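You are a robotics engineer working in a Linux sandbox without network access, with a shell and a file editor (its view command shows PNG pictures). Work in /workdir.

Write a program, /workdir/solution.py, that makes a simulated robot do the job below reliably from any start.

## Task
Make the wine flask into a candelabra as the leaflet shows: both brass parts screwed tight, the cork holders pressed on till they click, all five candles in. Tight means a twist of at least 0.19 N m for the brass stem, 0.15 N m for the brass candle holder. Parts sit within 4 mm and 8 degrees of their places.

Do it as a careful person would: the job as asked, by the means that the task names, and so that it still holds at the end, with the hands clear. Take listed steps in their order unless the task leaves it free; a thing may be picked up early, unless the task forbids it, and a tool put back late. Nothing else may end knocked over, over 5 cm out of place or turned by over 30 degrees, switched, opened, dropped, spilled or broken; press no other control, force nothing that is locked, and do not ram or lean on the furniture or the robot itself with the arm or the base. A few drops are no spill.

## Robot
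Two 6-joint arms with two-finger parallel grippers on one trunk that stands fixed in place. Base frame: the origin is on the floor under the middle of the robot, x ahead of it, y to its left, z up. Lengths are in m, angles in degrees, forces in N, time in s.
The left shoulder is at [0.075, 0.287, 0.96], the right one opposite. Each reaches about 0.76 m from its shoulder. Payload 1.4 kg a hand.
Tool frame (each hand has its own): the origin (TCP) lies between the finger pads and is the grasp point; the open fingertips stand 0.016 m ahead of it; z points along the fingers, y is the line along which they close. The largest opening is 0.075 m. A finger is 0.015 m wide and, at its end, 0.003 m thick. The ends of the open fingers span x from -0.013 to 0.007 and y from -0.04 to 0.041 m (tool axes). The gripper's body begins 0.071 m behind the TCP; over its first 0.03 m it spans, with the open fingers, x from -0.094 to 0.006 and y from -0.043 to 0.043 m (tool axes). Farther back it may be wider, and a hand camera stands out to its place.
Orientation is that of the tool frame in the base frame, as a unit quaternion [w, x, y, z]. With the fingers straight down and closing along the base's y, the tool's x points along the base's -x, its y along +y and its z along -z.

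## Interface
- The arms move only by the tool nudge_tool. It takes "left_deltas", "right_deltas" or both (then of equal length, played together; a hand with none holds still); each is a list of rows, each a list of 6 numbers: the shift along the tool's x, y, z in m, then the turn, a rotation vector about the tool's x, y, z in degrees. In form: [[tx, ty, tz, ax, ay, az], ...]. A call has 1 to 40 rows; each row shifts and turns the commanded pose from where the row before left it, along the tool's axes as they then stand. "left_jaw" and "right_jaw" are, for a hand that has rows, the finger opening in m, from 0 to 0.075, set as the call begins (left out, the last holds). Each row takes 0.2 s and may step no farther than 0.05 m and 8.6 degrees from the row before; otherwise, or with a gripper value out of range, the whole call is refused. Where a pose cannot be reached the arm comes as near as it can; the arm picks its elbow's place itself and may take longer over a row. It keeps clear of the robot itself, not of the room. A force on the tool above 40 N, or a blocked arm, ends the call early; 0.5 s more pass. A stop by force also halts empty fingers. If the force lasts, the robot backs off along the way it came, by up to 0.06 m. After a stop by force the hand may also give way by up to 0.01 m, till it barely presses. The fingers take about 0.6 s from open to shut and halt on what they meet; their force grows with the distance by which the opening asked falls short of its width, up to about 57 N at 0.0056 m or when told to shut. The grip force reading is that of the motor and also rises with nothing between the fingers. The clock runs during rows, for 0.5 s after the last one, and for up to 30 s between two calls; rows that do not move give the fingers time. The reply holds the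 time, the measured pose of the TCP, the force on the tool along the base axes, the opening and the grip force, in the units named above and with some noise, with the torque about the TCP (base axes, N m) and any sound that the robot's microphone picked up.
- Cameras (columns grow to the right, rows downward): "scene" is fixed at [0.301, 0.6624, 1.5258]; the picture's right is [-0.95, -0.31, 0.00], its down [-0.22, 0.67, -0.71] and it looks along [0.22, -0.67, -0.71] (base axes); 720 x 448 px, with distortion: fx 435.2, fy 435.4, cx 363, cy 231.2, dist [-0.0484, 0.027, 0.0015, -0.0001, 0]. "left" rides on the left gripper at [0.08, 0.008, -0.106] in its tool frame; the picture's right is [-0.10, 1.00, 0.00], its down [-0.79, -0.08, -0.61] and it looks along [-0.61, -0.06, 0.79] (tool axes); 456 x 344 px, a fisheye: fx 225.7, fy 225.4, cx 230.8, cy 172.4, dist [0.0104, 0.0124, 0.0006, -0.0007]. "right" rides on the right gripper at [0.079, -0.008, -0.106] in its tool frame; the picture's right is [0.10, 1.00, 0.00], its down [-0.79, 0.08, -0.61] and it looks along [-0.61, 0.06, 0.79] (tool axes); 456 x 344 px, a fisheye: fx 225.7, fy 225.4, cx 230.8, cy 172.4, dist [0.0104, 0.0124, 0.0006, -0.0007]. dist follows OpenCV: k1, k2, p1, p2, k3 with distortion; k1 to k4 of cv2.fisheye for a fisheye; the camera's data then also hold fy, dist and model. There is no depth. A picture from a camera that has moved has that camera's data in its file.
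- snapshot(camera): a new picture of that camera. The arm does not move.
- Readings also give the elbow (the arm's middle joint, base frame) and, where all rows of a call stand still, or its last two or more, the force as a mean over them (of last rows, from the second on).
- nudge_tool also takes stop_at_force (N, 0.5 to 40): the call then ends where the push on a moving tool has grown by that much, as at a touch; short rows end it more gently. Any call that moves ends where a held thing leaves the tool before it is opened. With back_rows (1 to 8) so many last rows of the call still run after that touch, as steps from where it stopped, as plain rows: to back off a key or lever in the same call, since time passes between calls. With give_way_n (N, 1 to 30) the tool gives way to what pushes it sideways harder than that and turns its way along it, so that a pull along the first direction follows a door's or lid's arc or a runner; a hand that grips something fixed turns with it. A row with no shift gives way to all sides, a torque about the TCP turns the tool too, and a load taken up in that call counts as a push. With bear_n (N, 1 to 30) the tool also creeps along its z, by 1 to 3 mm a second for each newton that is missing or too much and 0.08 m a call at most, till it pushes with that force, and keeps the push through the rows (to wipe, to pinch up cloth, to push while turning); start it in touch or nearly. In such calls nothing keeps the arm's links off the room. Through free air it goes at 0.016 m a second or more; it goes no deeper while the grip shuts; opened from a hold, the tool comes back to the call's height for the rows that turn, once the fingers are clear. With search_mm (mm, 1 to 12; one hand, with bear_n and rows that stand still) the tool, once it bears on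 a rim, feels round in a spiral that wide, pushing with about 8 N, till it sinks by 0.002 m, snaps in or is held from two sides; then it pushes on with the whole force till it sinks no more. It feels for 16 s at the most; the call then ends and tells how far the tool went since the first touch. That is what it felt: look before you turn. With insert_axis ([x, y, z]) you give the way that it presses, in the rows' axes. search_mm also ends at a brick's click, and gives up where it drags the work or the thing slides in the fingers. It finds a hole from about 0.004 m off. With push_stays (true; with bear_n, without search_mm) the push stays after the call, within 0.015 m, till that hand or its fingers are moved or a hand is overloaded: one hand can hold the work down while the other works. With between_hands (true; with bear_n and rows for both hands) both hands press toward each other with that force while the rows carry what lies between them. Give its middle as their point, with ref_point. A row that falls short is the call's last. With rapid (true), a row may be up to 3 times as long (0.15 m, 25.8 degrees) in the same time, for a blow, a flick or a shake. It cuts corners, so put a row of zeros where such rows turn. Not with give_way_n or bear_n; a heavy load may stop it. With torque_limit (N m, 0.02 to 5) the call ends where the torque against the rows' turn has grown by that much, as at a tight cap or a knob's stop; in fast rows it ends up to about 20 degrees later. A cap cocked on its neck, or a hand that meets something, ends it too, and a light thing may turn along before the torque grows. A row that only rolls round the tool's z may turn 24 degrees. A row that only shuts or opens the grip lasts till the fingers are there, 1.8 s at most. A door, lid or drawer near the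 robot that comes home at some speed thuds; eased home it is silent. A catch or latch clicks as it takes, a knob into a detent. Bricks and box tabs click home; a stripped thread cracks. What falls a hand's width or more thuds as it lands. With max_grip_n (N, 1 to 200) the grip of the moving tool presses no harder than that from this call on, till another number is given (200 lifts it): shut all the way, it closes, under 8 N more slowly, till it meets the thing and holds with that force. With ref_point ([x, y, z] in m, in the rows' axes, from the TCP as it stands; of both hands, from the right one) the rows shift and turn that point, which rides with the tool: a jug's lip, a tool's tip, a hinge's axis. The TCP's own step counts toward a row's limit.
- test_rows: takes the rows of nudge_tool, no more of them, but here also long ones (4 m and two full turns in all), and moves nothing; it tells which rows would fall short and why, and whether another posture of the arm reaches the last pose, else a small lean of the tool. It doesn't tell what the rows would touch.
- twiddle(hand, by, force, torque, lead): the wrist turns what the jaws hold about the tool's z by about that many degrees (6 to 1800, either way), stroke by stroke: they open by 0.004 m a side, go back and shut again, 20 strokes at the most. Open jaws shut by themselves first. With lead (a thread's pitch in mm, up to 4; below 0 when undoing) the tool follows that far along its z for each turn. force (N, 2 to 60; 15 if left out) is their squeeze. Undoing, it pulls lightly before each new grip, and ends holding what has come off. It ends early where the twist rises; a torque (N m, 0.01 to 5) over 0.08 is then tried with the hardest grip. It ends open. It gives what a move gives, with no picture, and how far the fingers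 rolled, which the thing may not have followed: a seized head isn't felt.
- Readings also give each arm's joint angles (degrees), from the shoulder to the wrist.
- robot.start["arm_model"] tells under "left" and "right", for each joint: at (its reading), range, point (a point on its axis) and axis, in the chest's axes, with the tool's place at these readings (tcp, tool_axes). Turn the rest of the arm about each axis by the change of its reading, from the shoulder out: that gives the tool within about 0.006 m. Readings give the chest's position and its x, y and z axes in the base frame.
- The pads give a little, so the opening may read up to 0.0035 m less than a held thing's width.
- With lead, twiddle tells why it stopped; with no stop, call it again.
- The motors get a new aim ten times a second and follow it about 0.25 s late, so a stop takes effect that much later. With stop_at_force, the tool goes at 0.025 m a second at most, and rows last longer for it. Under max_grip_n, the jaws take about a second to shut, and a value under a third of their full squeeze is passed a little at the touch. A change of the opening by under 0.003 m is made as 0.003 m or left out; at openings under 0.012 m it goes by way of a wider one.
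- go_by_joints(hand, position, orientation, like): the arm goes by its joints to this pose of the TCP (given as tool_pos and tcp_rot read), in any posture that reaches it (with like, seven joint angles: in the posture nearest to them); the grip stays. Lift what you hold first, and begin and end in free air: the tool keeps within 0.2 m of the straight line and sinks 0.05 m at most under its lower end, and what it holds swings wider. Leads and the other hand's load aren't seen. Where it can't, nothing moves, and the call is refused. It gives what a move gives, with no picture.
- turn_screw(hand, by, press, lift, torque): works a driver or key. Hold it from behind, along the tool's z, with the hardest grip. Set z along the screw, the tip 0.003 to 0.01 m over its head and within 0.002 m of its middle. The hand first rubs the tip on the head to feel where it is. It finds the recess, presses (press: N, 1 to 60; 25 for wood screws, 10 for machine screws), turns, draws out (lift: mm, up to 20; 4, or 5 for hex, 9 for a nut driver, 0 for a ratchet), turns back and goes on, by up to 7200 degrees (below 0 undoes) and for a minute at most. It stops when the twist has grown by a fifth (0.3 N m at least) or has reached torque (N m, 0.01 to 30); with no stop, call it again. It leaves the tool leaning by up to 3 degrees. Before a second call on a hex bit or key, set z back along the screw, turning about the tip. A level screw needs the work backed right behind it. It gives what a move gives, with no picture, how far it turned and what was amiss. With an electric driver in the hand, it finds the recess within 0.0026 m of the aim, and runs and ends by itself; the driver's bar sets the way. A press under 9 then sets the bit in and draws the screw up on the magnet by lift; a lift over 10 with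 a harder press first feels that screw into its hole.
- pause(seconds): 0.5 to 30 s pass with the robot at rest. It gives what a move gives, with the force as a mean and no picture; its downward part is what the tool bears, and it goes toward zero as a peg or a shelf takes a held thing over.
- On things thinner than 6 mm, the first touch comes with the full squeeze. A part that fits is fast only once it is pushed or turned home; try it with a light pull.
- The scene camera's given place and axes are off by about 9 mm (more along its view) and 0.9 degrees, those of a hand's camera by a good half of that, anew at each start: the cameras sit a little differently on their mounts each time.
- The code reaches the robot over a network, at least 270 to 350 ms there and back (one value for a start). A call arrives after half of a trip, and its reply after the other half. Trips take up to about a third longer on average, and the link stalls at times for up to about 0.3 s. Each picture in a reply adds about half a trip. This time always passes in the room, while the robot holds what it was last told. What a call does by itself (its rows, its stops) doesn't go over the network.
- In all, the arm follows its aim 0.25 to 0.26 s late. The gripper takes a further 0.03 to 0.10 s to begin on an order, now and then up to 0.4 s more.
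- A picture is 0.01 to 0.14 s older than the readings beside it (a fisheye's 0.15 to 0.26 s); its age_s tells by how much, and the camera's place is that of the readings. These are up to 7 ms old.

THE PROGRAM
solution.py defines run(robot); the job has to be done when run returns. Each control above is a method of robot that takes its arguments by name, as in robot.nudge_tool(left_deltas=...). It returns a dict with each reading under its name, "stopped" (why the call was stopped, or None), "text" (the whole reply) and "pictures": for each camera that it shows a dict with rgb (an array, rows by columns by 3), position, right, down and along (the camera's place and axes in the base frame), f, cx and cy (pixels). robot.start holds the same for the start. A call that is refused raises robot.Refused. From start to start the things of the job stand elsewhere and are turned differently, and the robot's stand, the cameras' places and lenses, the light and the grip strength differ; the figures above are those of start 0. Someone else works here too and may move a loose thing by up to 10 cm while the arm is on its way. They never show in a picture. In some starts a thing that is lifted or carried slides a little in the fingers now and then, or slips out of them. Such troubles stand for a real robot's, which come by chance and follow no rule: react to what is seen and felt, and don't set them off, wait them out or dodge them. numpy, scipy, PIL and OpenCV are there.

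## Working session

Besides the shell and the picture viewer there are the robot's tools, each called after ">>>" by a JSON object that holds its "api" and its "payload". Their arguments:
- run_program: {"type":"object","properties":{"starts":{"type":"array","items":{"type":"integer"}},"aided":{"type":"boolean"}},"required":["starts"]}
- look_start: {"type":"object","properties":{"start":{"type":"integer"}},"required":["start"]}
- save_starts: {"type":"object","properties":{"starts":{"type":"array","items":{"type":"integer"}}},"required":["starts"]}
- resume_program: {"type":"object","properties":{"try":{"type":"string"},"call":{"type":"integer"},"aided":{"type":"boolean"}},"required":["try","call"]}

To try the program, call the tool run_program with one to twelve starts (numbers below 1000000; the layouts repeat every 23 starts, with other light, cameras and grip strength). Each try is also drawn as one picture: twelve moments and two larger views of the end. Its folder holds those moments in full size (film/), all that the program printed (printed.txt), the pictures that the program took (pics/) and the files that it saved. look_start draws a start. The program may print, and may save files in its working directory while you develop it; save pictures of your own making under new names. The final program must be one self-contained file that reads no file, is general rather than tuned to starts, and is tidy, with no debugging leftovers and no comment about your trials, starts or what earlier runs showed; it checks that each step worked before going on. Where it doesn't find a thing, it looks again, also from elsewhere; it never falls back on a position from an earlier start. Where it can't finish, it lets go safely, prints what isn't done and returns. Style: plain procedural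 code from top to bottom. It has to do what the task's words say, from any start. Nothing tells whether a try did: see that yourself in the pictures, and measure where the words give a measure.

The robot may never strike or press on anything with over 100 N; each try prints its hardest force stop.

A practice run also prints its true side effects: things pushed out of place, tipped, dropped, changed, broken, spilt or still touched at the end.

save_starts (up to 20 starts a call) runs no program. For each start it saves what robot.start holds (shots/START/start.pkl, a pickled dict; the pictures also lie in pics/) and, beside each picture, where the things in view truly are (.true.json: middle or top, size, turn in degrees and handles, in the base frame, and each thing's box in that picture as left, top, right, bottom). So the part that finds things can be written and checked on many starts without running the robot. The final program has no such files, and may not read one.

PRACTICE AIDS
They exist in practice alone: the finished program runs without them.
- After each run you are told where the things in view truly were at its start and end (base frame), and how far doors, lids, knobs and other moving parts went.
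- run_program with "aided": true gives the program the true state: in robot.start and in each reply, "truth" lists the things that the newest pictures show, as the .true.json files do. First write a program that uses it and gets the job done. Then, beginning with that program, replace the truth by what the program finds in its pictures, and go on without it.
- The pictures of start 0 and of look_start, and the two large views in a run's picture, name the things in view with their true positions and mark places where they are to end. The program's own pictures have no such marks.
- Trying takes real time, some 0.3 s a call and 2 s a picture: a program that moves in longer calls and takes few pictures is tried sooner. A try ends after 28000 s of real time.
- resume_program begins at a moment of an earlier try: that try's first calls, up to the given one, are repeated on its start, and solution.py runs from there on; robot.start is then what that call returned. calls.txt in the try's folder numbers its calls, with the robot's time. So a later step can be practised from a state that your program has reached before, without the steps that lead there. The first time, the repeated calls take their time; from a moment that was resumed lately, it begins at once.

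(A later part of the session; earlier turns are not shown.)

View /workdir/v/a.png

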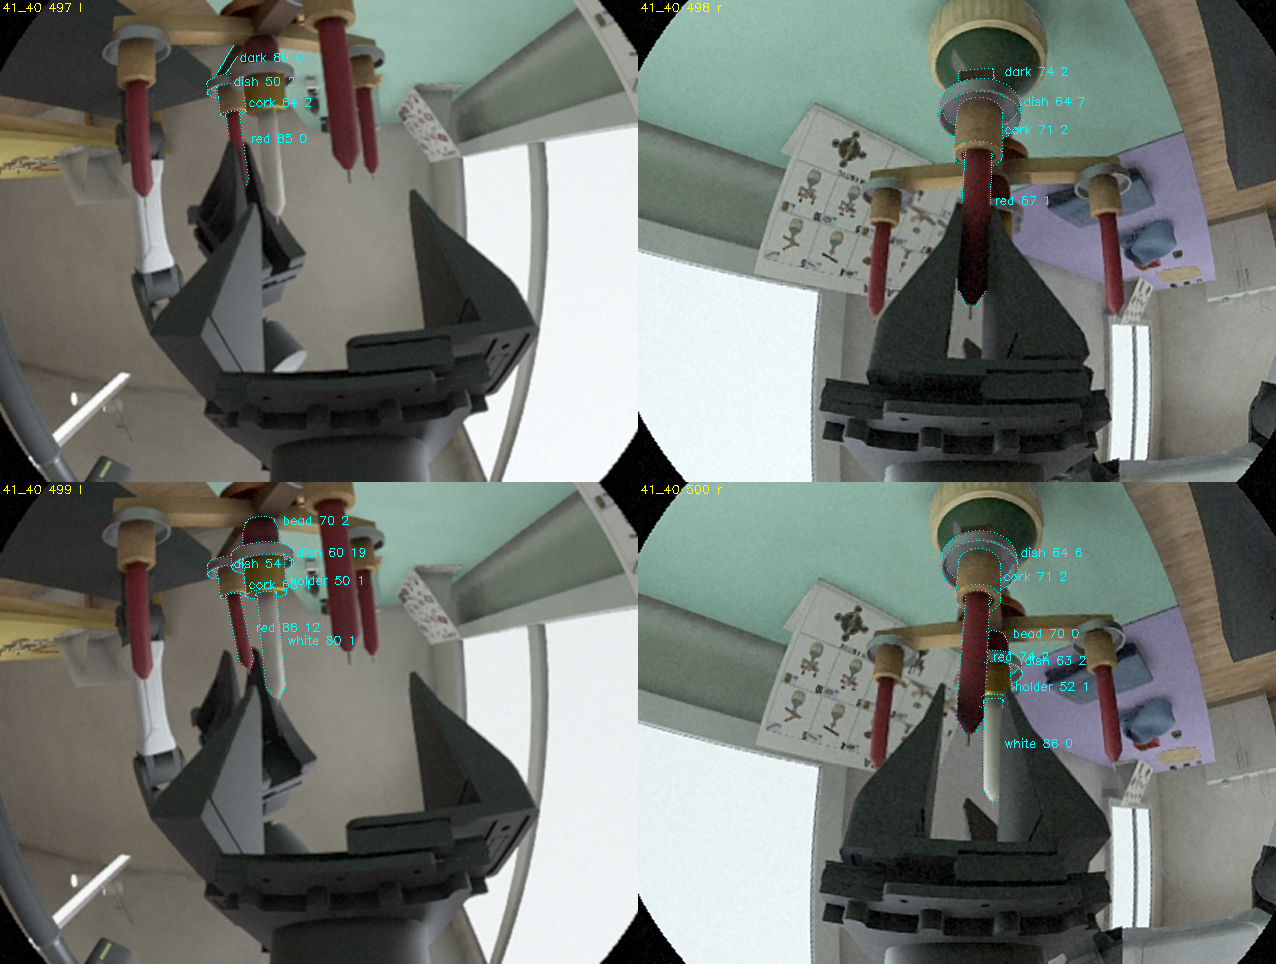

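```bash
cd /workdir && ls && wc -l src/*.py && cat src/i_mount.py
```

```text
b.sh
exp
f.sh
old
par
pics
py
rp.sh
runs
shots
solution.py
src
start0
tools
v
   140 src/a_kin.py
   216 src/b_motion.py
   115 src/c_shapes.py
   150 src/d_scene.py
   230 src/e_vision.py
   222 src/f_survey.py
   268 src/g_plan.py
   252 src/h_task.py
   373 src/i_mount.py
   132 src/j_job.py
   115 src/z_dev.py
  2213 total
# ---------------------------------------------------------------- putting parts on

HOVER = 16
LEAN = 0.1
ON_SEAT = np.array([0.3, 0.3, 0.4, 1, 1, 0])        # how a part may sit off on its seat
SWIVEL = np.array([0.2, 0.2, 0.5, 0.3, 0.3, 5])     # and a wooden arm, which is free to turn there


def seat_pose(kind, base, seat, height=0.0):
    """The pose of a part this high over its seat. The dark arm goes along the table, the pale one across it."""
    R = pose(base)[1] if kind == 'pale' else turn_onto(UP, pose(base)[1][:, 2])
    return spot(base, seat + height * UP), R @ spin(2, 90)


def bring(kind, base, seat, entry):
    """Picks up the handiest part of a kind so that it can go on its seat, if need be after shifting it."""
    for count in range(1, 6):
        if len(every(kind)) < KIT[kind]:
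            search([kind], 12 if len(every(kind)) == len(mounted(kind)) else 2)
        parts = [thing for thing in every(kind) if not thing['mounted']]
        if not parts:
            raise RuntimeError('no %s was found' % NAMES[kind])
        goal = options(kind, *seat_pose(kind, base, seat), entry + HOVER, others(*parts))
        goal += np.where(grasps(kind)[2] < 4, 0, np.inf)
        plans = [(*best_grasp(kind, picks(thing), goal), thing) for thing in parts]
        cost, hand, grasp, thing = min(plans, key=lambda plan: plan[0])
        if cost < picks(thing).min() + (goal + grasps(kind)[2]).min() + 3 * count ** 2:
            say('bring', kind, cost)
            fetch(thing, hand, grasp)
            return thing
        shift(min(parts, key=lambda thing: picks(thing).min()), goal, [])
    raise RuntimeError('no way was found to bring the %s' % NAMES[kind])


def sight_work(picture, focus, *but):
    """Fits the candelabra as a whole, so that its small parts aren't mistaken for something behind them."""
    parts = [thing for kind in KIT for thing in mounted(kind) if thing not in but]
    fit = track(picture, as_one(picture, parts, focus), least=0.4, upset=6 * ON_TABLE)
    say('  see all', picture['hand'][0], '%.2f %.0f' % (fit['score'], fit['surprise']), fit['upset'])
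    return fit['good']


def inspect(hand, focus, *but):
    """Looks at a point of the candelabra and at the part that is held there. Tells whether both were seen."""
    picture = photograph(hand)
    seen = sight_work(picture, focus, *but)
    for distance, _, thing in sorted((clearance(focus[None], [thing])[0], thing['number'], thing) for thing in mounted(*KIT)):
        if distance < 50 and thing not in but:
            whole = thing['kind'] in WOODEN and norm((focus - middle(thing))[:2]) < 20
            fit = track(picture, thing, None if whole else focus, 0.45)
            say('  see', thing['kind'], hand[0], '%.2f %.0f' % (fit['score'], fit['surprise']))
            seen |= fit['good']
    if ARM[OTHER[hand]]['held']:
        pinch = spot(OTHER[hand], PINCH)
        track(picture, as_one(picture, [ARM[OTHER[hand]]['fingers']], pinch), pinch, 0.4)
    return all([check_hold(picture, arm['held']) for arm in ARM.values() if arm['held']]) and seen


def offset(thing, base, seat, height=0.0):
    """How far a part is from this height over its seat, by what both hands see."""
    if not any([inspect(hand, spot(base, seat + height * UP)) for hand in (thing['parent'], OTHER[thing['parent']])]):
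        raise RuntimeError('the %s and its seat cannot be seen' % NAMES[thing['kind']])
    return pose(thing)[0] - spot(base, seat + height * UP)


def watch(hand, target, sink, sideways):
    """Takes a hand to where its camera sees the other hand's work, from the side or more from the front."""
    closing = tool(OTHER[hand])[1][:, 1]
    face([hand], target, (5, 25), np.cross(closing, UP) if sideways else 1.3 * closing, sink)


def line_up(thing, base, seat, entry, symmetry, bias):
    """Brings a held part just over where it goes on, so that the arc of a dip meets that place."""
    hand, off = thing['parent'], offset(thing, base, seat, entry)
    for count in range(7):
        mouth, R = seat_pose(thing['kind'], base, seat, entry)
        arc = jacobian(hand, joints(hand), thing['p'])[:3, 1]
        miss = norm(off - bias - off[2] * arc / arc[2])
        askew = between(pose(thing)[1][:, 2], R[:, 2])
        say('  line', off.round(2), 'miss %.2f askew %.1f' % (miss, askew))
        if miss < 0.4 + 0.03 * count and askew < 2.5 and 0.8 < off[2] < 8:
            return
        if miss > 5 or askew > 2.5:
            glide(hand, *holding(thing, mouth + (7 if askew < 5 else 12) * UP, R @ symmetry), step=3)
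        elif not 1.5 < off[2] < 7:
            dip(hand, thing['p'], off[2] - 4.5)
        trim(hand, thing['p'], mouth + bias, 0.3 if miss < 2 else 0.8, arc)
        off = offset(thing, base, seat, entry)


def enter(thing, base, seat, entry, symmetry):
    """Gets a held part started on its rod, peg or socket. After a miss it looks from another side,
    as it does at once for the pale arm, which hides the rod from the hand that holds it."""
    hand = thing['parent']
    for count in range(-(thing['kind'] == 'pale'), 6):
        watch(OTHER[hand], spot(base, seat + (entry - 8) * UP), entry + HOVER, count % 2 == 0)
        line_up(thing, base, seat, entry, symmetry, 0.2 * max(count - 1, 0) * level(137.5 * count))
        if count < 0:
            continue
        if not dip(hand, thing['p'], pose(thing)[0][2] - spot(base, seat + (entry - min(entry, 6)) * UP)[2]):
            say('  wiggle', (pose(thing)[0] - spot(base, seat + entry * UP)).round(1))
            wiggle(hand)
        loosen(mounted('flask')[0], 0.4 * ON_TABLE)
        off = offset(thing, base, seat, entry)
        say('  DIP', thing['kind'], count, off.round(1), lag(hand).round(1))
        if norm(off[:2]) < 2.5 and off[2] < (0.7 - norm(off[:2]) if thing['kind'] == 'cork' else -2.5):
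            return
        dip(hand, thing['p'], off[2] - 5)
        loosen(thing, about_pinch(thing, IN_FINGERS))
    raise RuntimeError('the %s does not go on' % NAMES[thing['kind']])


def lower(thing, base, seat, height):
    """Slides a held part, which its rod or socket guides, to this height over its seat."""
    hand = thing['parent']
    p, R = tool(hand)
    drop = pose(thing)[0][2] - spot(base, seat + height * UP)[2]
    if abs(drop) > 12:
        glide(hand, p - drop * pose(base)[1][:, 2], R, step=4, touching=True)
        drop -= p[2] - tool(hand)[0][2]
    if abs(drop) > 1.5 and not dip(hand, thing['p'], drop):
        wiggle(hand)


def square(pale, dark, seat, symmetry):
    """Turns the pale arm on the rod, just over the dark one, till their notches face each other."""
    lower(pale, dark, seat, 19)
    for _ in range(4):
        offset(pale, dark, seat, 14)
        p, R = seat_pose('pale', dark, seat, 19)
        skew = turn_vector(pose(pale)[1] @ (R @ symmetry).T)
        say('  skew', skew, (pose(pale)[0] - p).round(1))
        if norm(skew / [2, 2, 0.8]) < 1:
            return
        glide(pale['parent'], *holding(pale, p, R @ symmetry), step=3, touching=True)


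def rock(thing, p, R, angle):
    """Rocks a held part round and round about this pose, which levers it off an edge."""
    hand, phase = thing['parent'], np.linspace(0, 720, 25)
    leans = angle * np.sin(np.radians(phase / 4))[:, None] * (level(phase) + 0.3 * level(1.5 * phase)[:, :1] * UP)
    follow(hand, [aim(hand, *holding(thing, p, turn(lean) @ R))[0] for lean in leans], touching=True)


def slide_down(thing, base, seat, symmetry):
    """Takes a part that is started on its rod, peg or socket down to its seat."""
    for count in range(12):
        if count % 4 == 0 and thing['kind'] == 'pale':
            square(thing, base, seat, symmetry)
        lower(thing, base, seat, 0)
        height = offset(thing, base, seat)[2]
        say('  down', (pose(thing)[0] - spot(base, seat)).round(1), turn_vector(pose(thing)[1] @ (seat_pose(thing['kind'], base, seat)[1] @ symmetry).T).round(1))
        if height < 3:
            return
        if count % 4 < 3:
            p, R = seat_pose(thing['kind'], base, seat, height - 5)
            rock(thing, p, R @ symmetry, 3 + 1.5 * (count % 4))
    raise RuntimeError('the %s does not go down' % NAMES[thing['kind']])


def press(hand):
    """Bears down on what a hand holds, harder and harder till it clicks, and steers against any drift.
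    The push leans a little toward the flask's foot, so that the flask doesn't tip."""
    p, R = tool(hand)
    lean, steer = LEAN * level(heading(mounted('flask')[0]['p'] - p)), 0 * UP
    for push in np.arange(3, 31, 1.5):
        moved = tool(hand)[0] - p
        if JOB['clicks'] or norm(moved / [10, 10, 22]) > 1:
            break
        steer = steer - 0.12 * moved * [1, 1, 0]
        ARM[hand]['load'] = steer + push * (lean - UP)
        q = aim(hand, p + moved * UP, R)[0]
        play(hand, [q + bearing(hand, q) + FRICTION * [0, 1, 0, 0, 0, 0]], still=2)
    say('  PRESS', push, JOB['clicks'], (tool(hand)[0] - p).round(1))
    ARM[hand]['load'] = 0 * UP
    relax(hand)


def click_on(cork, base, seat, symmetry):
    """Presses a cork holder that is started on its peg till it clicks."""
    hand = cork['parent']
    for _ in range(3):
        press(hand)
        if JOB['clicks']:
            return
        off = offset(cork, base, seat)
        say('  no click', off.round(1))
        if norm(off[:2]) > 4:
            break
        p, R = seat_pose('cork', base, seat, off[2] - 3)
        rock(cork, p, R @ symmetry, 3)
    if norm(off) > 3:
        raise RuntimeError('the cork holder does not click on')


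def sits(thing, hand):
    """Tells whether a hand's camera shows a part on its seat."""
    picture, seat = photograph(hand), thing['p']
    sight_work(picture, middle(thing), thing)
    for other in mounted(*KIT):
        if other is not thing and norm(middle(other) - middle(thing)) < 100 and other['kind'] != 'dark':
            track(picture, other)
    if thing['kind'] in WOODEN:
        fit = track(picture, thing, least=0.4, upset=SWIVEL, of=(mounted('dark') + [thing])[0])
    else:
        fit = track(picture, thing, least=0.4, upset=[1, 1, 4, 4, 4, 0])
    say('  ON', thing['kind'], hand[0], '%.2f %.2f %.2f' % (fit['score'], fit['colour'], fit['shown']), fit['upset'], (thing['p'] - seat).round(1), between(thing['R'][:, 2], UP).round(1))
    return fit['good'] and fit['colour'] > 0.15 and norm(thing['p'] - seat) < 3 and between(thing['R'][:, 2], UP) < 9


def is_on(thing):
    """Looks from several sides whether a part is on its seat."""
    for hand, slopes in zip(HANDS * 2, ((10, 30), (10, 30), (30, 60), (30, 60))):
        park(OTHER[hand])
        if face([hand], middle(thing), slopes) and sits(thing, hand):
            return True
    return False


def fell_on(kind, base, seat):
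    """Tells whether a part that went missing lies on its seat."""
    if kind not in JOB['fallen'] or len(every(kind)) >= KIT[kind]:
        return False
    thing = add(kind, base, seat, pose(base)[1].T @ seat_pose(kind, base, seat)[1], ON_SEAT)
    try:
        thing['mounted'] = is_on(thing)
    finally:
        if not thing['mounted']:
            forget(thing)
    return thing['mounted']


def mount(kind, base, seat, entry):
    """Puts a part on its seat. It meets its rod, peg or socket at the height entry over that seat."""
    if len(every(kind)) < KIT[kind]:
        search([kind], 3)
    if fell_on(kind, base, seat):
        return
    thing = bring(kind, base, seat, entry)
    hand = thing['parent']
    p, R = seat_pose(kind, base, seat)
    symmetry = R.T @ handiest(thing, p, R, entry + HOVER)
    travel(hand, *holding(thing, p + (entry + HOVER) * UP, R @ symmetry))
    JOB['clicks'] = 0
    enter(thing, base, seat, entry, symmetry)
    if kind == 'cork':
        click_on(thing, base, seat, symmetry)
    else:
        slide_down(thing, base, seat, symmetry)
    hang(thing, base, ON_SEAT + SWIVEL * (kind == 'dark') / 3)
    R = turn_onto(thing['R'][:, 2], UP) @ thing['R']
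    if kind == 'pale':
        R = spin(2, 90 * np.sign(R[1, 0]))
    thing.update(p=seat.copy(), R=R, mounted=True)
    let_go(hand, thing, min(entry + HOVER, 35))
    if not any([sits(thing, looking) for looking in HANDS]) and not is_on(thing):
        JOB['fallen'].add(kind)
        lose(thing, 'did not stay on')


# ---------------------------------------------------------------- screwing and pressing

THREADS = {'stem': (184.5, 10), 'holder': (73.6, 24)}       # height when screwed down, and most strokes to get there


def twist(hand):
    """The clockwise torque that the hand exerts, judged by how far the joints trail their commands."""
    q = joints(hand)
    J = jacobian(hand, q, PINCH) * np.repeat([np.degrees(1e-3), 1], 3)[:, None]
    way = np.linalg.solve(J, [0, 0, 0, 0, 0, -1])
    torques = (lag(hand) - bearing(hand, q) - FRICTION * np.tanh(20 * way)) * STIFFNESS
    likely = np.diag([3, 3, 6, 0.1, 0.1, 1]) ** 2
    noise = np.diag(FRICTION * STIFFNESS * [0.4, 0.6, 0.6, 0.5, 0.2, 0.15]) ** 2
    return -(likely @ J @ np.linalg.solve(J.T @ likely @ J + noise, torques))[5]


def waist(thing):
    return spot(thing, (HOLDS[thing['kind']][1][0] + 1) * UP)


def reach_for(thing):
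    """Puts the open fingers over a mounted part, at the start of the widest clockwise stroke that a hand can make."""
    kind, plans = thing['kind'], []
    for hand in HANDS:
        for pitch in (25, 30, 35):
            yaws = heading(middle(thing) - SHOULDER[hand]) + np.arange(55, -51, -5)
            R = attitude(yaws, pitch)
            cost = efforts(hand, kind, waist(thing) - R @ PINCH, R, 20, others(thing))
            R = max(np.split(R, np.flatnonzero(cost > 8)), key=len)[1:]
            plans.append((-len(R), np.median(cost), hand, pitch, R))
    _, _, hand, _, stroke = min(plans)
    if len(stroke) < 5:
        raise RuntimeError('the %s cannot be got at' % NAMES[kind])
    park(OTHER[hand])
    grip(hand, wide(kind))
    travel(hand, waist(thing) - stroke[0] @ PINCH + 20 * UP, stroke[0])
    inspect(hand, waist(thing), *mounted(*WOODEN))
    return hand, stroke


def wring(thing, hand, stroke, limit):
    """Grips a mounted part and turns it through a stroke, or till the twist passes a limit. The hand bears down,
    so that the thread takes and the flask stays put. Returns the twists, and how far the flask was dragged."""
    flask = mounted('flask')[0]
    loosen(thing, [0.05, 0.05, 0.4, 0.1, 0.1, 0])
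    if not inspect(hand, waist(thing), *mounted(*WOODEN)):
        raise RuntimeError('the %s cannot be seen' % NAMES[thing['kind']])
    if norm((spot(hand, PINCH) - waist(thing)) / [5, 5, 12]) > 1:
        glide(hand, waist(thing) - stroke[0] @ PINCH, stroke[0], step=4)
    centre_on(hand, waist(thing), 1.8)
    grip(hand, 0)
    if ARM[hand]['opening'] < HOLDS[thing['kind']][0] - 6:
        raise RuntimeError('the %s was not caught' % NAMES[thing['kind']])
    centre, felt = np.r_[waist(thing)[:2], spot(hand, PINCH)[2]], []
    ARM[hand]['load'] = -8 * UP
    for R in np.array_split(stroke, len(stroke) // 6 + 1):
        follow(hand, aim(hand, centre - R @ PINCH, R)[0], touching=True, still=0)
        felt.append(twist(hand))
        if felt[-1] > limit or norm((spot(hand, PINCH) - centre)[:2]) > 9:
            break
    ARM[hand]['load'] = 0 * UP
    relax(hand)
    drift = (spot(hand, PINCH) - centre) * [1, 1, 0]
    say('  stroke', np.array(felt), thing['p'].round(1), flask['p'].round(1), ARM[hand]['opening'], drift.round(1))
    if norm(drift) > 3:
        flask['p'] += drift
    loosen(flask, (0.3 + 0.4 * norm(drift)) * ON_TABLE)
    grip(hand, wide(thing['kind']))
    return felt, norm(drift)


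def screw(kind):
    """Turns a brass part clockwise, stroke by stroke, till it is down and takes a twist well over what is asked."""
    thing, (down, most) = mounted(kind)[0], THREADS[kind]
    hand, stroke = reach_for(thing)
    say('screw', kind, hand, len(stroke))
    felt, free, stiff = [], 0.15, 0
    for _ in range(most):
        twists, dragged = wring(thing, hand, stroke, free + 0.35)
        felt += twists
        free = min(np.median(felt[:12] + [0.15] * 4), 0.3)
        stiff = (stiff + 1) * (max(twists) > free + (0.2 if dragged > 5 else 0.35) or min(felt[-3:]) > free + 0.23)
        if stiff and thing['p'][2] < down + min(1.2 * stiff, 2.5):
            R = tool(hand)[1]
            glide(hand, waist(thing) - R @ PINCH + 20 * UP, R)
            inspect(hand, waist(thing), *mounted(*WOODEN))
            return
        follow(hand, aim(hand, waist(thing) - stroke @ PINCH, stroke)[0][::-1], still=2)
    raise RuntimeError('the %s does not get tight' % NAMES[kind])


def find_cross():
    """Sees how far the wooden arms have turned along with the screwing."""
    arms = mounted('dark') + mounted('pale')
    for hand in HANDS:
        park(OTHER[hand])
        face([hand], middle(arms[0]) + 30 * UP, (30, 60))
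        picture = photograph(hand)
        solids = blockers(hand, *arms)
        spread = np.diag([2, 2, 2, 0.5, 0.5, 2.5]) ** 2
        fits = [[match(picture, arm['form'], pose(arm)[0], spin(2, angle) @ pose(arm)[1], spread, solids) for arm in arms]
                for angle in range(0, 180, 6)]
        scores = [dark['score'] + pale['score'] + 0.1 * (dark['colour'] + pale['colour']) for dark, pale in fits]
        say('cross', np.array(scores))
        loosen(mounted('flask')[0], 2 * ON_TABLE)
        arms[0]['R'] = spin(2, 6 * np.argmax(scores)) @ arms[0]['R']
        loosen(arms[0], 0.6 * SWIVEL)
        take_bearings(picture)
        if not any([track(picture, arm)['good'] for arm in arms]):
            raise RuntimeError('the wooden arms cannot be seen')
        say('  heading', [heading(pose(arm)[1][:, 0]).round(1) for arm in arms])
```

```bash
cd /workdir && cat src/j_job.py src/z_dev.py b.sh
```

```text
# ---------------------------------------------------------------- the job

ROD = 82                                    # height of the rod's end over the stem's rim


def stack(kind, below, height, entry):
    if not mounted(kind):
        mount(kind, mounted(below)[0], height * UP, entry)


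def on_peg(kind, height):
    """Puts a part on the farthest peg that lacks one."""
    pegs = [(arm, np.array([x, 0, height])) for arm in mounted(*WOODEN) for x in (-PEG, PEG)
            if clearance(spot(arm, [x, 0, height])[None], mounted(kind))[0] > 20]
    if pegs:
        mount(kind, *max(pegs, key=lambda peg: spot(*peg)[0]), 26.4 - height)


def empty_sockets():
    return [socket for socket in mounted('cork', 'holder') if not any(thing['parent'] is socket for thing in THINGS)]


def set_candle():
    """Fills the socket that is farthest from the arm which fetches the candles, so that none stands in the way."""
    search(['rack'], 8)
    if not every('rack'):
        raise RuntimeError('the candles were not found')
    shoulder = min(SHOULDER.values(), key=lambda shoulder: norm(shoulder - every('rack')[0]['p']))
    for socket in sorted(empty_sockets(), key=lambda socket: -norm(middle(socket) - shoulder))[:1]:
        mount('white' if socket['kind'] == 'holder' else 'red', socket, 16 * UP, 12)


def review():
    """Looks the finished candelabra over, and puts back any candle that has come out."""
    while empty_sockets():
        set_candle()
    for candle in mounted(*CANDLES):
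        if not is_on(candle):
            JOB['fallen'].add(candle['kind'])
            lose(candle, 'is not in its holder')


def back_off(hand):
    """Lets go of what a hand isn't carrying, and lifts it clear."""
    held = ARM[hand]['held']
    if held and ARM[hand]['opening'] < 2:
        JOB['fallen'].add(held['kind'])
        mislay(held)
        held = None
    ARM[hand].update(held=held, load=(HOLDS[held['kind']][3] if held else 0) * UP)
    relax(hand)
    if not held:
        grip(hand, ARM[hand]['opening'] + 14)
    if gaps(hand, joints(hand)[None], ARM[hand]['opening'])[0] < 15 and not (held and held['kind'] == 'flask'):
        p, R = tool(hand)
        glide(hand, p + 70 * UP, R, step=5, touching=True)
    if held:
        check_hold(photograph(hand), held)


def set_aside(hand):
    """Puts what a hand holds on a free place of the table, or just over it if the fingers would get there first."""
    thing = ARM[hand]['held']
    if not thing:
        return
    park(OTHER[hand])
    places = [settle('flask', middle(thing), np.eye(3))] if thing['kind'] == 'flask' else free_places(thing, [], 40)
    if not places:
        raise RuntimeError('there is no place for the %s' % NAMES[thing['kind']])
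    places = [(p + drop * UP, R, drop) for p, R in places for drop in (0, 12, 25)]
    put_down(thing, *min(places, key=lambda place: turns_of(thing, *place[:2], LIFT)[0].min() + 2 * place[2])[:2])


def clear_hands():
    """Leaves both hands empty and away from the work, as far as that can be done."""
    for action in (back_off, set_aside, park):
        for hand in HANDS:
            try:
                action(hand)
            except Exception as trouble:
                print('While clearing the hands:', trouble)
                say('CLEARING', trouble, '' if isinstance(trouble, RuntimeError) else _tb.format_exc())


def attempt(action, *arguments):
    """Does a step. When something goes wrong, it clears the hands, looks again and starts the step anew."""
    for count in range(7):
        JOB['setbacks'] = count
        try:
            for thing in every('flask', 'rack') if count else ():
                look_at(middle(thing))
            action(*arguments)
            return True
        except Exception as trouble:
            print('Trouble:', trouble)
            say('TROUBLE', trouble, '' if isinstance(trouble, RuntimeError) else _tb.format_exc())
            clear_hands()
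            keep()
    return False


STEPS = [('look the table over', survey),
         ('stand the flask within reach', set_flask),
         ('lay out the parts', lay_out),
         ('put the brass stem on', stack, 'stem', 'flask', 189, 12),
         ('screw the brass stem tight', screw, 'stem'),
         ('put the copper pan on', stack, 'pan', 'stem', 22, ROD - 22),
         ('put the dark arm on', stack, 'dark', 'stem', 32.4, ROD - 32.4),
         ('put the pale arm across it', stack, 'pale', 'dark', 0, ROD - 39.4),
         ('put the bead on', stack, 'bead', 'stem', 46.4, ROD - 46.4),
         ('put the middle drip dish on', stack, 'dish', 'stem', 70.4, ROD - 70.4),
         ('put the brass holder on', stack, 'holder', 'stem', 77, ROD - 77),
         ('screw the brass holder tight', screw, 'holder'),
         ('see where the pegs are', find_cross),
         *[('put a drip dish on a peg', on_peg, 'dish', 14)] * 4,
         *[('press a cork holder onto a peg', on_peg, 'cork', 16)] * 4,
         *[('put a candle in', set_candle)] * 5,
         ('look the candelabra over', review)]


def run(robot):
    if not resume(robot):
        begin_arms(robot)
        begin_scene(robot.start['pictures'])
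        JOB['steps'] = list(STEPS)
    steps = JOB['steps']
    while steps and attempt(*steps[0][1:]):
        steps.pop(0)
        say('STEP', steps and steps[0][0])
        keep()
    clear_hands()
    print('Not done: ' + ', '.join(dict.fromkeys(step[0] for step in steps)) if steps else 'The candelabra is complete.')


# ================================================================ development harness
import pickle as _pickle, time as _time, traceback as _tb, types as _types, zlib as _zlib, os as _os
np.set_printoptions(precision=2, suppress=True, linewidth=250, legacy='1.25')
_LOG = []
_OUT = []
_NOTES = []
_JPG = {}
_WANT = set()
_DEV = dict(calls=0, pics=0, kept={}, t=0, extra=[])
_RESUME = None
_LIMIT = 5000


def say(*a):
    if a[0] in ('TROUBLE', 'CLEARING', '  no click') or (a[0] == '  DIP' and a[2] > 0):
        _WANT.update(range(_DEV['pics'] - 24, _DEV['pics'] + 10))
    _OUT.append('[%d|%d] ' % (_DEV['calls'], _DEV['pics']) + ' '.join(('%.2f' % x if isinstance(x, float) else str(x)) for x in a))


def keep():
    job = dict({k: v for k, v in JOB.items() if k != 'robot'}, steps=len(STEPS) - len(JOB['steps']))
    forms = [t.pop('form') for t in THINGS]
    _DEV['kept'][_DEV['calls']] = _zlib.compress(_pickle.dumps((ARM, job, THINGS)), 1)
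    for t, f in zip(THINGS, forms):
        t['form'] = f
    _OUT.append('[%d] kept' % _DEV['calls']) if False else None


def note(picture, thing, fit):
    if 'pixels' in fit:
        _NOTES.append(dict({k: fit[k] for k in ('score', 'colour', 'shown', 'surprise', 'good', 'change', 'p', 'R') if k in fit}, pic=_DEV['pics'],
                           kind=(thing or fit)['kind'], pixels=(fit['pixels'] * 32).astype(np.int16)))


def resume(robot):
    if not _RESUME:
        return False
    q = np.delete(robot.start['left_joint angles'], 2), np.delete(robot.start['right_joint angles'], 2)
    for folder, call, *step in _RESUME:
        arm, job, things = _pickle.loads(_zlib.decompress(_pickle.load(open('/workdir/runs/%s/kept.pkl' % folder, 'rb'))[call]))
        if abs(arm['left']['read'] - q[0]).max() + abs(arm['right']['read'] - q[1]).max() < 2:
            break
    else:
        raise ValueError('no such state')
    ARM.update(arm)
    JOB.update(job, robot=robot, clicks=0)
    JOB['steps'] = STEPS[(step or [job.get('steps')])[0]:]
    for a in ARM.values():
        a.setdefault('joints', a['read'])
        a['load'] = a['load'] * UP
    THINGS[:] = things
    for t in THINGS:
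        t['form'] = SHAPES[t['kind']]
    _DEV['calls'] = call
    return True


_run = run
_print = print


def print(*a):
    if not a[0].startswith(('Trouble', 'While')):
        _print(' '.join(map(str, a))[:130 if a[0] == 'EXC' else 50])


def run(robot):
    cv2.setNumThreads(1)
    proxy = _types.SimpleNamespace(start=robot.start, Refused=robot.Refused)

    def slim(r):
        return dict(r, pictures={c: {k: v for k, v in p.items() if k != 'rgb'} for c, p in r.get('pictures', {}).items()})
    _LOG.append(('start', {}, slim(robot.start)))

    def wrapped(name):
        def call(**k):
            if _os.path.exists('/workdir/v/STOP') or _time.time() - t0 > _LIMIT:
                raise KeyboardInterrupt('stopped from outside')
            r = getattr(robot, name)(**k)
            _DEV['calls'] += 1
            _DEV['t'] = r.get('t')
            state = {h: {key: np.copy(a.get(key, a['read'])) for key in ('command', 'read', 'errors', 'opening', 'joints', 'bias', 'friction')} for h, a in ARM.items()}
            entry = dict(arm=state, call=_DEV['calls'])
            if name == 'snapshot':
                _DEV['pics'] += 1
                _JPG[_DEV['pics']] = cv2.imencode('.jpg', np.uint8(r['pictures'][k['camera']]['rgb'])[..., ::-1], [cv2.IMWRITE_JPEG_QUALITY, 95, cv2.IMWRITE_JPEG_SAMPLING_FACTOR, cv2.IMWRITE_JPEG_SAMPLING_FACTOR_444])[1]
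                if len(JOB['steps']) <= 6:
                    _WANT.add(_DEV['pics'])
                things = [dict({k: t[k] for k in ('number', 'kind', 'p', 'R', 'at', 'mounted')}, parent=t['parent']['number'] if isinstance(t['parent'], dict) else t['parent']) for t in THINGS]
                entry.update(pic=_DEV['pics'], things=_pickle.dumps((things, {h: (a['camera']['p'], a['camera']['R']) for h, a in ARM.items()})))
            _LOG.append((name, entry, slim(r)))
            extra = [x for x in r.get('text', '').split('\n') if not x.startswith(('t:', 'left_', 'right_', 'chest', 'left joints', 'right joints'))]
            if extra and name != 'snapshot':
                say('TEXT', str(extra)[:300])
            return r
        return call
    for name in ('nudge_tool', 'snapshot', 'pause', 'test_rows', 'twiddle', 'go_by_joints'):
        setattr(proxy, name, wrapped(name))
    t0 = _time.time()
    try:
        _run(proxy)
    except (Exception, KeyboardInterrupt):
        say(_tb.format_exc())
        print('EXC', _tb.format_exc()[-120:])
    finally:
        keep()
        say('real', _time.time() - t0, 'cpu', _time.process_time(), 'robot', _DEV['t'])
        print('calls', _DEV['calls'], 'steps left', len(JOB['steps']))
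        _pickle.dump(_LOG, open('log.pkl', 'wb'))
        _pickle.dump({n: _JPG[n] for n in sorted(_WANT & set(_JPG))[:420]}, open('jpg.pkl', 'wb'))
        _pickle.dump(_NOTES, open('notes.pkl', 'wb'))
        _pickle.dump(_DEV['kept'], open('kept.pkl', 'wb'))
        open('say.txt', 'w').write('\n'.join(_OUT) + '\n')
#!/bin/bash
# development build; optional arguments: folder:call ... to resume from
cd /workdir; cat src/[a-y]_*.py $EXTRA src/z_dev.py > solution.py
if [ -n "$1" ]; then python3 - "$@" <<'P' >> solution.py
import sys
print('_RESUME =',[(a.split(':')[0],*map(int,a.split(':')[1:])) for a in sys.argv[1:]])
P
fi
[ -n "$LIMIT" ] && echo "_LIMIT = $LIMIT" >> solution.py
python3 -B -c "import solution"
```

```bash
cd /workdir && cat src/h_task.py
```

```text
# ---------------------------------------------------------------- looking round

SURVEY = (300, 120, 0, 3, 75), (370, 240, -25, 12, 0), (300, 400, 0, 0, 75), (370, 300, 45, 20, 40), (430, 120, 10, 27, 0)


def survey():
    """Each hand looks over its half of the table, at several openings so that it gets to know its fingers."""
    JOB['surveyed'] = False
    for hand in HANDS:
        p, R = tool(hand)
        if p[2] < 990:
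            glide(hand, np.r_[p[:2], 1000], R, step=30)
    for hand in sorted(HANDS, key=lambda hand: SIDE[hand] * tool(hand)[0][1]):
        park(hand)
    for hand in HANDS:
        for x, y, yaw, pitch, opening in SURVEY:
            travel(hand, np.array([x, -SIDE[hand] * y, 1005]), attitude(-SIDE[hand] * yaw, pitch))
            grip(hand, opening)
            study(photograph(hand))
        park(hand)
    JOB['surveyed'] = True


def look_at(target):
    """Studies a spot of the table from above, with whichever hand sees it better."""
    hand = face(HANDS, target + 15 * UP, (45, 85))
    if hand:
        study(photograph(hand))
        park(hand)


def search(kinds, views):
    """Looks into the least seen corners till all things of these kinds are known."""
    for _ in range(views):
        for kind, count in KIT.items():
            ranked = sorted(every(kind), key=lambda thing: -thing['belief'] - 9 * thing['mounted'])
            for thing in ranked[count:]:
                say('surplus', kind, middle(thing))
                forget(thing)
                JOB['unseen'] += norm(GRID - middle(thing)) < 60
        if all(len(every(kind)) == KIT[kind] for kind in kinds):
            return
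        wanted = (JOB['inside'] > 15) & (JOB['leaflet'] > 10) & (JOB['clutter'] > 10) & (clearance(GRID, THINGS) > 12)
        wanted = wanted * (GRID[..., 0] < 790) * (abs(GRID[..., 1] + 40) < 560) * JOB['unseen'] * (1.1 - JOB['bare'])
        target = GRID.reshape(-1, 3)[(cv2.GaussianBlur(wanted, (0, 0), 8) * (wanted > 0)).argmax()]
        say('search', [k for k in kinds if len(every(k)) != KIT[k]], target)
        JOB['unseen'] *= np.where(norm(GRID - target) < 70, 0.4, 1)
        look_at(target)


def mislay(thing):
    """Gives up what was known of a thing, so that it is searched for anew, first of all nearby."""
    JOB['unseen'] = 0.03 + np.exp(-(norm((GRID - middle(thing))[..., :2]) / 150) ** 2)
    forget(thing)


def lose(thing, why):
    """Breaks off a step for a thing that is missing. A candle gets a second chance, as its rack may have moved."""
    thing['belief'] -= 1
    if thing['parent'] not in every('rack') or thing['belief'] < -2:
        mislay(thing)
    raise RuntimeError('the %s %s' % (NAMES[thing['kind']], why))


# ---------------------------------------------------------------- picking up and putting down

IN_FINGERS = np.diag([1.5, 0.4, 1.5, 2, 3, 2])      # how a thing may lie off in the fingers
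PIVOTED = np.diag([0, 0, 0, 0, 9, 0])               # what the other hand's camera can tell of a slip
SLID = np.c_[np.diag([1, 0.5, 1, 5, 9, 5]), [4.2, 0, 2.8, 0, 0, 0]]     # and what the hand's own can


def about_pinch(thing, spread):
    """The spread of a held thing's pose when it shifts in the fingers and turns about their tips."""
    return np.r_[spread[:3] + np.radians(np.cross(spread[3:].T, thing['p'] - PINCH)).T, spread[3:]]


def fetch(thing, hand, grasp):
    """Picks a thing up, looking at it again and again on the way down."""
    width, _, squeeze, weight = HOLDS[thing['kind']]
    if any(arm['held'] for arm in ARM.values()):
        raise RuntimeError('a hand is not free')
    keep()
    say('fetch', thing['kind'], hand, middle(thing).round(), 'pitch', between(pose(thing)[1] @ grasp[1][:, 2], -UP).round())
    park(OTHER[hand])
    grip(hand, wide(thing['kind']))
    travel(hand, spot(thing, grasp[0]) + LIFT * UP, pose(thing)[1] @ grasp[1])
    heights = [LIFT, 20, 0.3]
    while heights:
        picture, expected = photograph(hand), middle(thing)
        track(picture, ARM[hand]['fingers'], least=0.45)
        take_bearings(picture, thing)
        if not track(picture, thing, least=0.42, upset=8 * ON_TABLE)['good'] and heights[0] > 10:
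            lose(thing, 'is not where it was')
        p, R = spot(thing, grasp[0]), pose(thing)[1] @ grasp[1]
        say('  at', heights[0], (tool(hand)[0] - p).round(1), 'moved', (middle(thing) - expected).round(1))
        if norm(middle(thing) - expected) < 5:
            heights.pop(0)
        if heights:
            glide(hand, p + heights[0] * UP, R, step=6, still=1)
    if norm(tool(hand)[0] - p) > 22:
        raise RuntimeError('something is in the way to the %s' % NAMES[thing['kind']])
    centre_on(hand, p + R @ PINCH, 1.2)
    grip(hand, 0, squeeze)
    say('  got', ARM[hand]['opening'], (tool(hand)[0] - p).round(1))
    if not dict(dark=3, pale=3, stem=17).get(thing['kind'], width - 6) < ARM[hand]['opening'] < width + 5:
        let_go(hand, thing, LIFT)
        lose(thing, 'was not caught')
    thing['lay'] = pose(thing)[1]
    hang(thing, hand, np.zeros(6))
    loosen(thing, about_pinch(thing, IN_FINGERS))
    thing['p'][1] -= (thing['p'] + thing['R'] @ (grasp[0] + grasp[1] @ PINCH))[1]
    ARM[hand].update(held=thing, load=weight * UP)
    p, R = tool(hand)
    glide(hand, p + (20 if thing['kind'] == 'flask' else LIFT) * UP, R, still=3)
    check_hold(photograph(hand), thing)


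def check_hold(picture, thing):
    """Makes sure that a thing is still in the fingers, and sees how it lies there."""
    hand = thing['parent']
    if ARM[hand]['opening'] < 2:
        ARM[hand].update(held=None, load=0 * UP)
        JOB['fallen'].add(thing['kind'])
        lose(thing, 'slipped out of the fingers')
    loosen(thing, about_pinch(thing, 0.1 * IN_FINGERS))
    fit = track(picture, thing, least=0.4, upset=about_pinch(thing, SLID if picture['hand'] == hand else PIVOTED))
    say('  hold', picture['hand'][0], '%.2f %.0f' % (fit['score'], fit['surprise']), fit['upset'], thing['p'].round(1), thing['R'][:, 2].round(2))
    return fit['good']


def let_go(hand, thing, rise):
    """Takes the strain off the arm, opens the fingers and lifts them away."""
    ARM[hand].update(held=None, load=0 * UP)
    relax(hand)
    p, R = tool(hand)
    grip(hand, wide(thing['kind']))
    glide(hand, p + rise * UP, R, still=3)


def put_down(thing, p, R):
    """Stands a held thing on the table."""
    hand = thing['parent']
    R = handiest(thing, p, R, LIFT)
    say('put', thing['kind'], p.round())
    if thing['kind'] == 'flask':
        glide(hand, *holding(thing, p + 20 * UP, R), still=3)
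    else:
        travel(hand, *holding(thing, p + LIFT * UP, R))
    for height in (8, 0):
        picture = photograph(hand)
        take_bearings(picture)
        check_hold(picture, thing)
        glide(hand, *holding(thing, p + height * UP, R), step=8 if height else 3, touching=not height)
    while ARM[hand]['load'][2] > 2:
        ARM[hand]['load'] -= 5 * UP
        glide(hand, *holding(thing, p, R), touching=True)
    place(thing, None, *settle(thing['kind'], middle(thing), pose(thing)[1]), 3 * ON_TABLE)
    let_go(hand, thing, LIFT)
    picture = photograph(hand)
    take_bearings(picture, thing)
    chart(picture)
    if not track(picture, thing, least=0.42, upset=8 * ON_TABLE)['good']:
        JOB['fallen'].add(thing['kind'])
        lose(thing, 'is not where it was put')


def shift(thing, goal, ghosts):
    """Moves a part to a free place, if it can to one from which it can be taken to its goal."""
    kind, here, plans = thing['kind'], picks(thing), []
    for p, R in free_places(thing, ghosts, 40):
        there = options(kind, p, R, LIFT, others(thing) + ghosts)
        cost, hand, grasp = best_grasp(kind, here, there)
        onward = best_grasp(kind, there + grasps(kind)[2], goal)[0]
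        onward = min(onward, 45 - 5 * R[2, 2] - np.isfinite(there).any(2).sum() / 20)
        plans.append((cost + 2 * onward + norm(p - middle(thing)) / 300, len(plans), hand, grasp, p, R))
        if len(plans) > 11 and min(plans)[0] < 25:
            break
    if not plans or np.isinf(min(plans)[0]):
        raise RuntimeError('the %s cannot be got at' % NAMES[kind])
    _, _, hand, grasp, p, R = min(plans)
    say('shift', kind, min(plans)[0], len(plans))
    fetch(thing, hand, grasp)
    put_down(thing, p, R)


# ---------------------------------------------------------------- bringing the flask within reach of both hands

# The room that the candelabra will take, with the narrow strip between it and the robot.
CROWN = shape(drum(108, 212, 262) + drum(29, 180, 290) + loft(*[(z, -250, 0, -100, 100) for z in (0, 20)]))


def ghost(form, p):
    return dict(form=form, parent=None, p=p, R=np.eye(3))


def loose_parts():
    return [thing for thing in THINGS if thing['parent'] is None and thing['kind'] not in ('flask', 'rack')]


def in_the_way(flask, site):
    way = np.linspace(flask['p'], site, 12)
    return [thing for thing in loose_parts() + every('rack')
            if clearance(way[1:], [thing]).min() < min(76, clearance(way[:1], [thing])[0])]


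def choose_site(flask):
    """A place before the robot that takes the least clearing."""
    stuck = [thing for thing in loose_parts() if np.isinf(picks(thing).min())] + every('rack')
    sites = []
    for site in np.stack(np.mgrid[370:451:10, -60:41:10, TABLE:TABLE + 1], -1).reshape(-1, 3):
        near = [thing for thing in loose_parts() + every('rack') if clearance(site[None], [thing])[0] < 90]
        cost = sum(50 if thing in stuck else 0.5 for thing in in_the_way(flask, site) + near)
        cost += norm((site[:2] - [400, -10]) / [22, 30]) ** 2 + max(0, 68 - on_grid(JOB['inside'], site))
        sites.append((cost, *site))
    return np.array(min(sites)[1:])


def make_room(flask, site):
    """Moves the parts that lie in the flask's way, and those that the candelabra will bar the way to."""
    ghosts = [ghost(CROWN, site)] + [ghost(flask['form'], p) for p in np.linspace(flask['p'], site, 5)]
    for thing in sorted(loose_parts(), key=lambda thing: picks(thing).min()):
        if thing in in_the_way(flask, site) or picks(thing, ghosts).min() > picks(thing).min() + 2.5:
            shift(thing, np.zeros((1, 1, 1)), ghosts)


def set_flask():
    if not every('flask'):
        survey()
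    if not every('flask'):
        raise RuntimeError('the flask was not found')
    search(KIT, 4)
    flask = every('flask')[0]
    site = choose_site(flask)
    say('site', site, 'from', flask['p'].round())
    if norm(site - flask['p']) > 20:
        make_room(flask, site)
        pitch = between(grasps('flask')[1][..., 2], -UP)
        there = options('flask', site, flask['R'], LIFT, others(flask)) + ((pitch - 20) / 8) ** 2
        cost, hand, grasp = best_grasp('flask', picks(flask), there)
        if np.isinf(cost) or in_the_way(flask, site):
            raise RuntimeError('the flask cannot be moved')
        fetch(flask, hand, grasp)
        put_down(flask, site, np.eye(3))
    flask['mounted'] = True


def lay_out():
    search(KIT, 8)
    for flask in every('flask'):
        make_room(flask, flask['p'])
```

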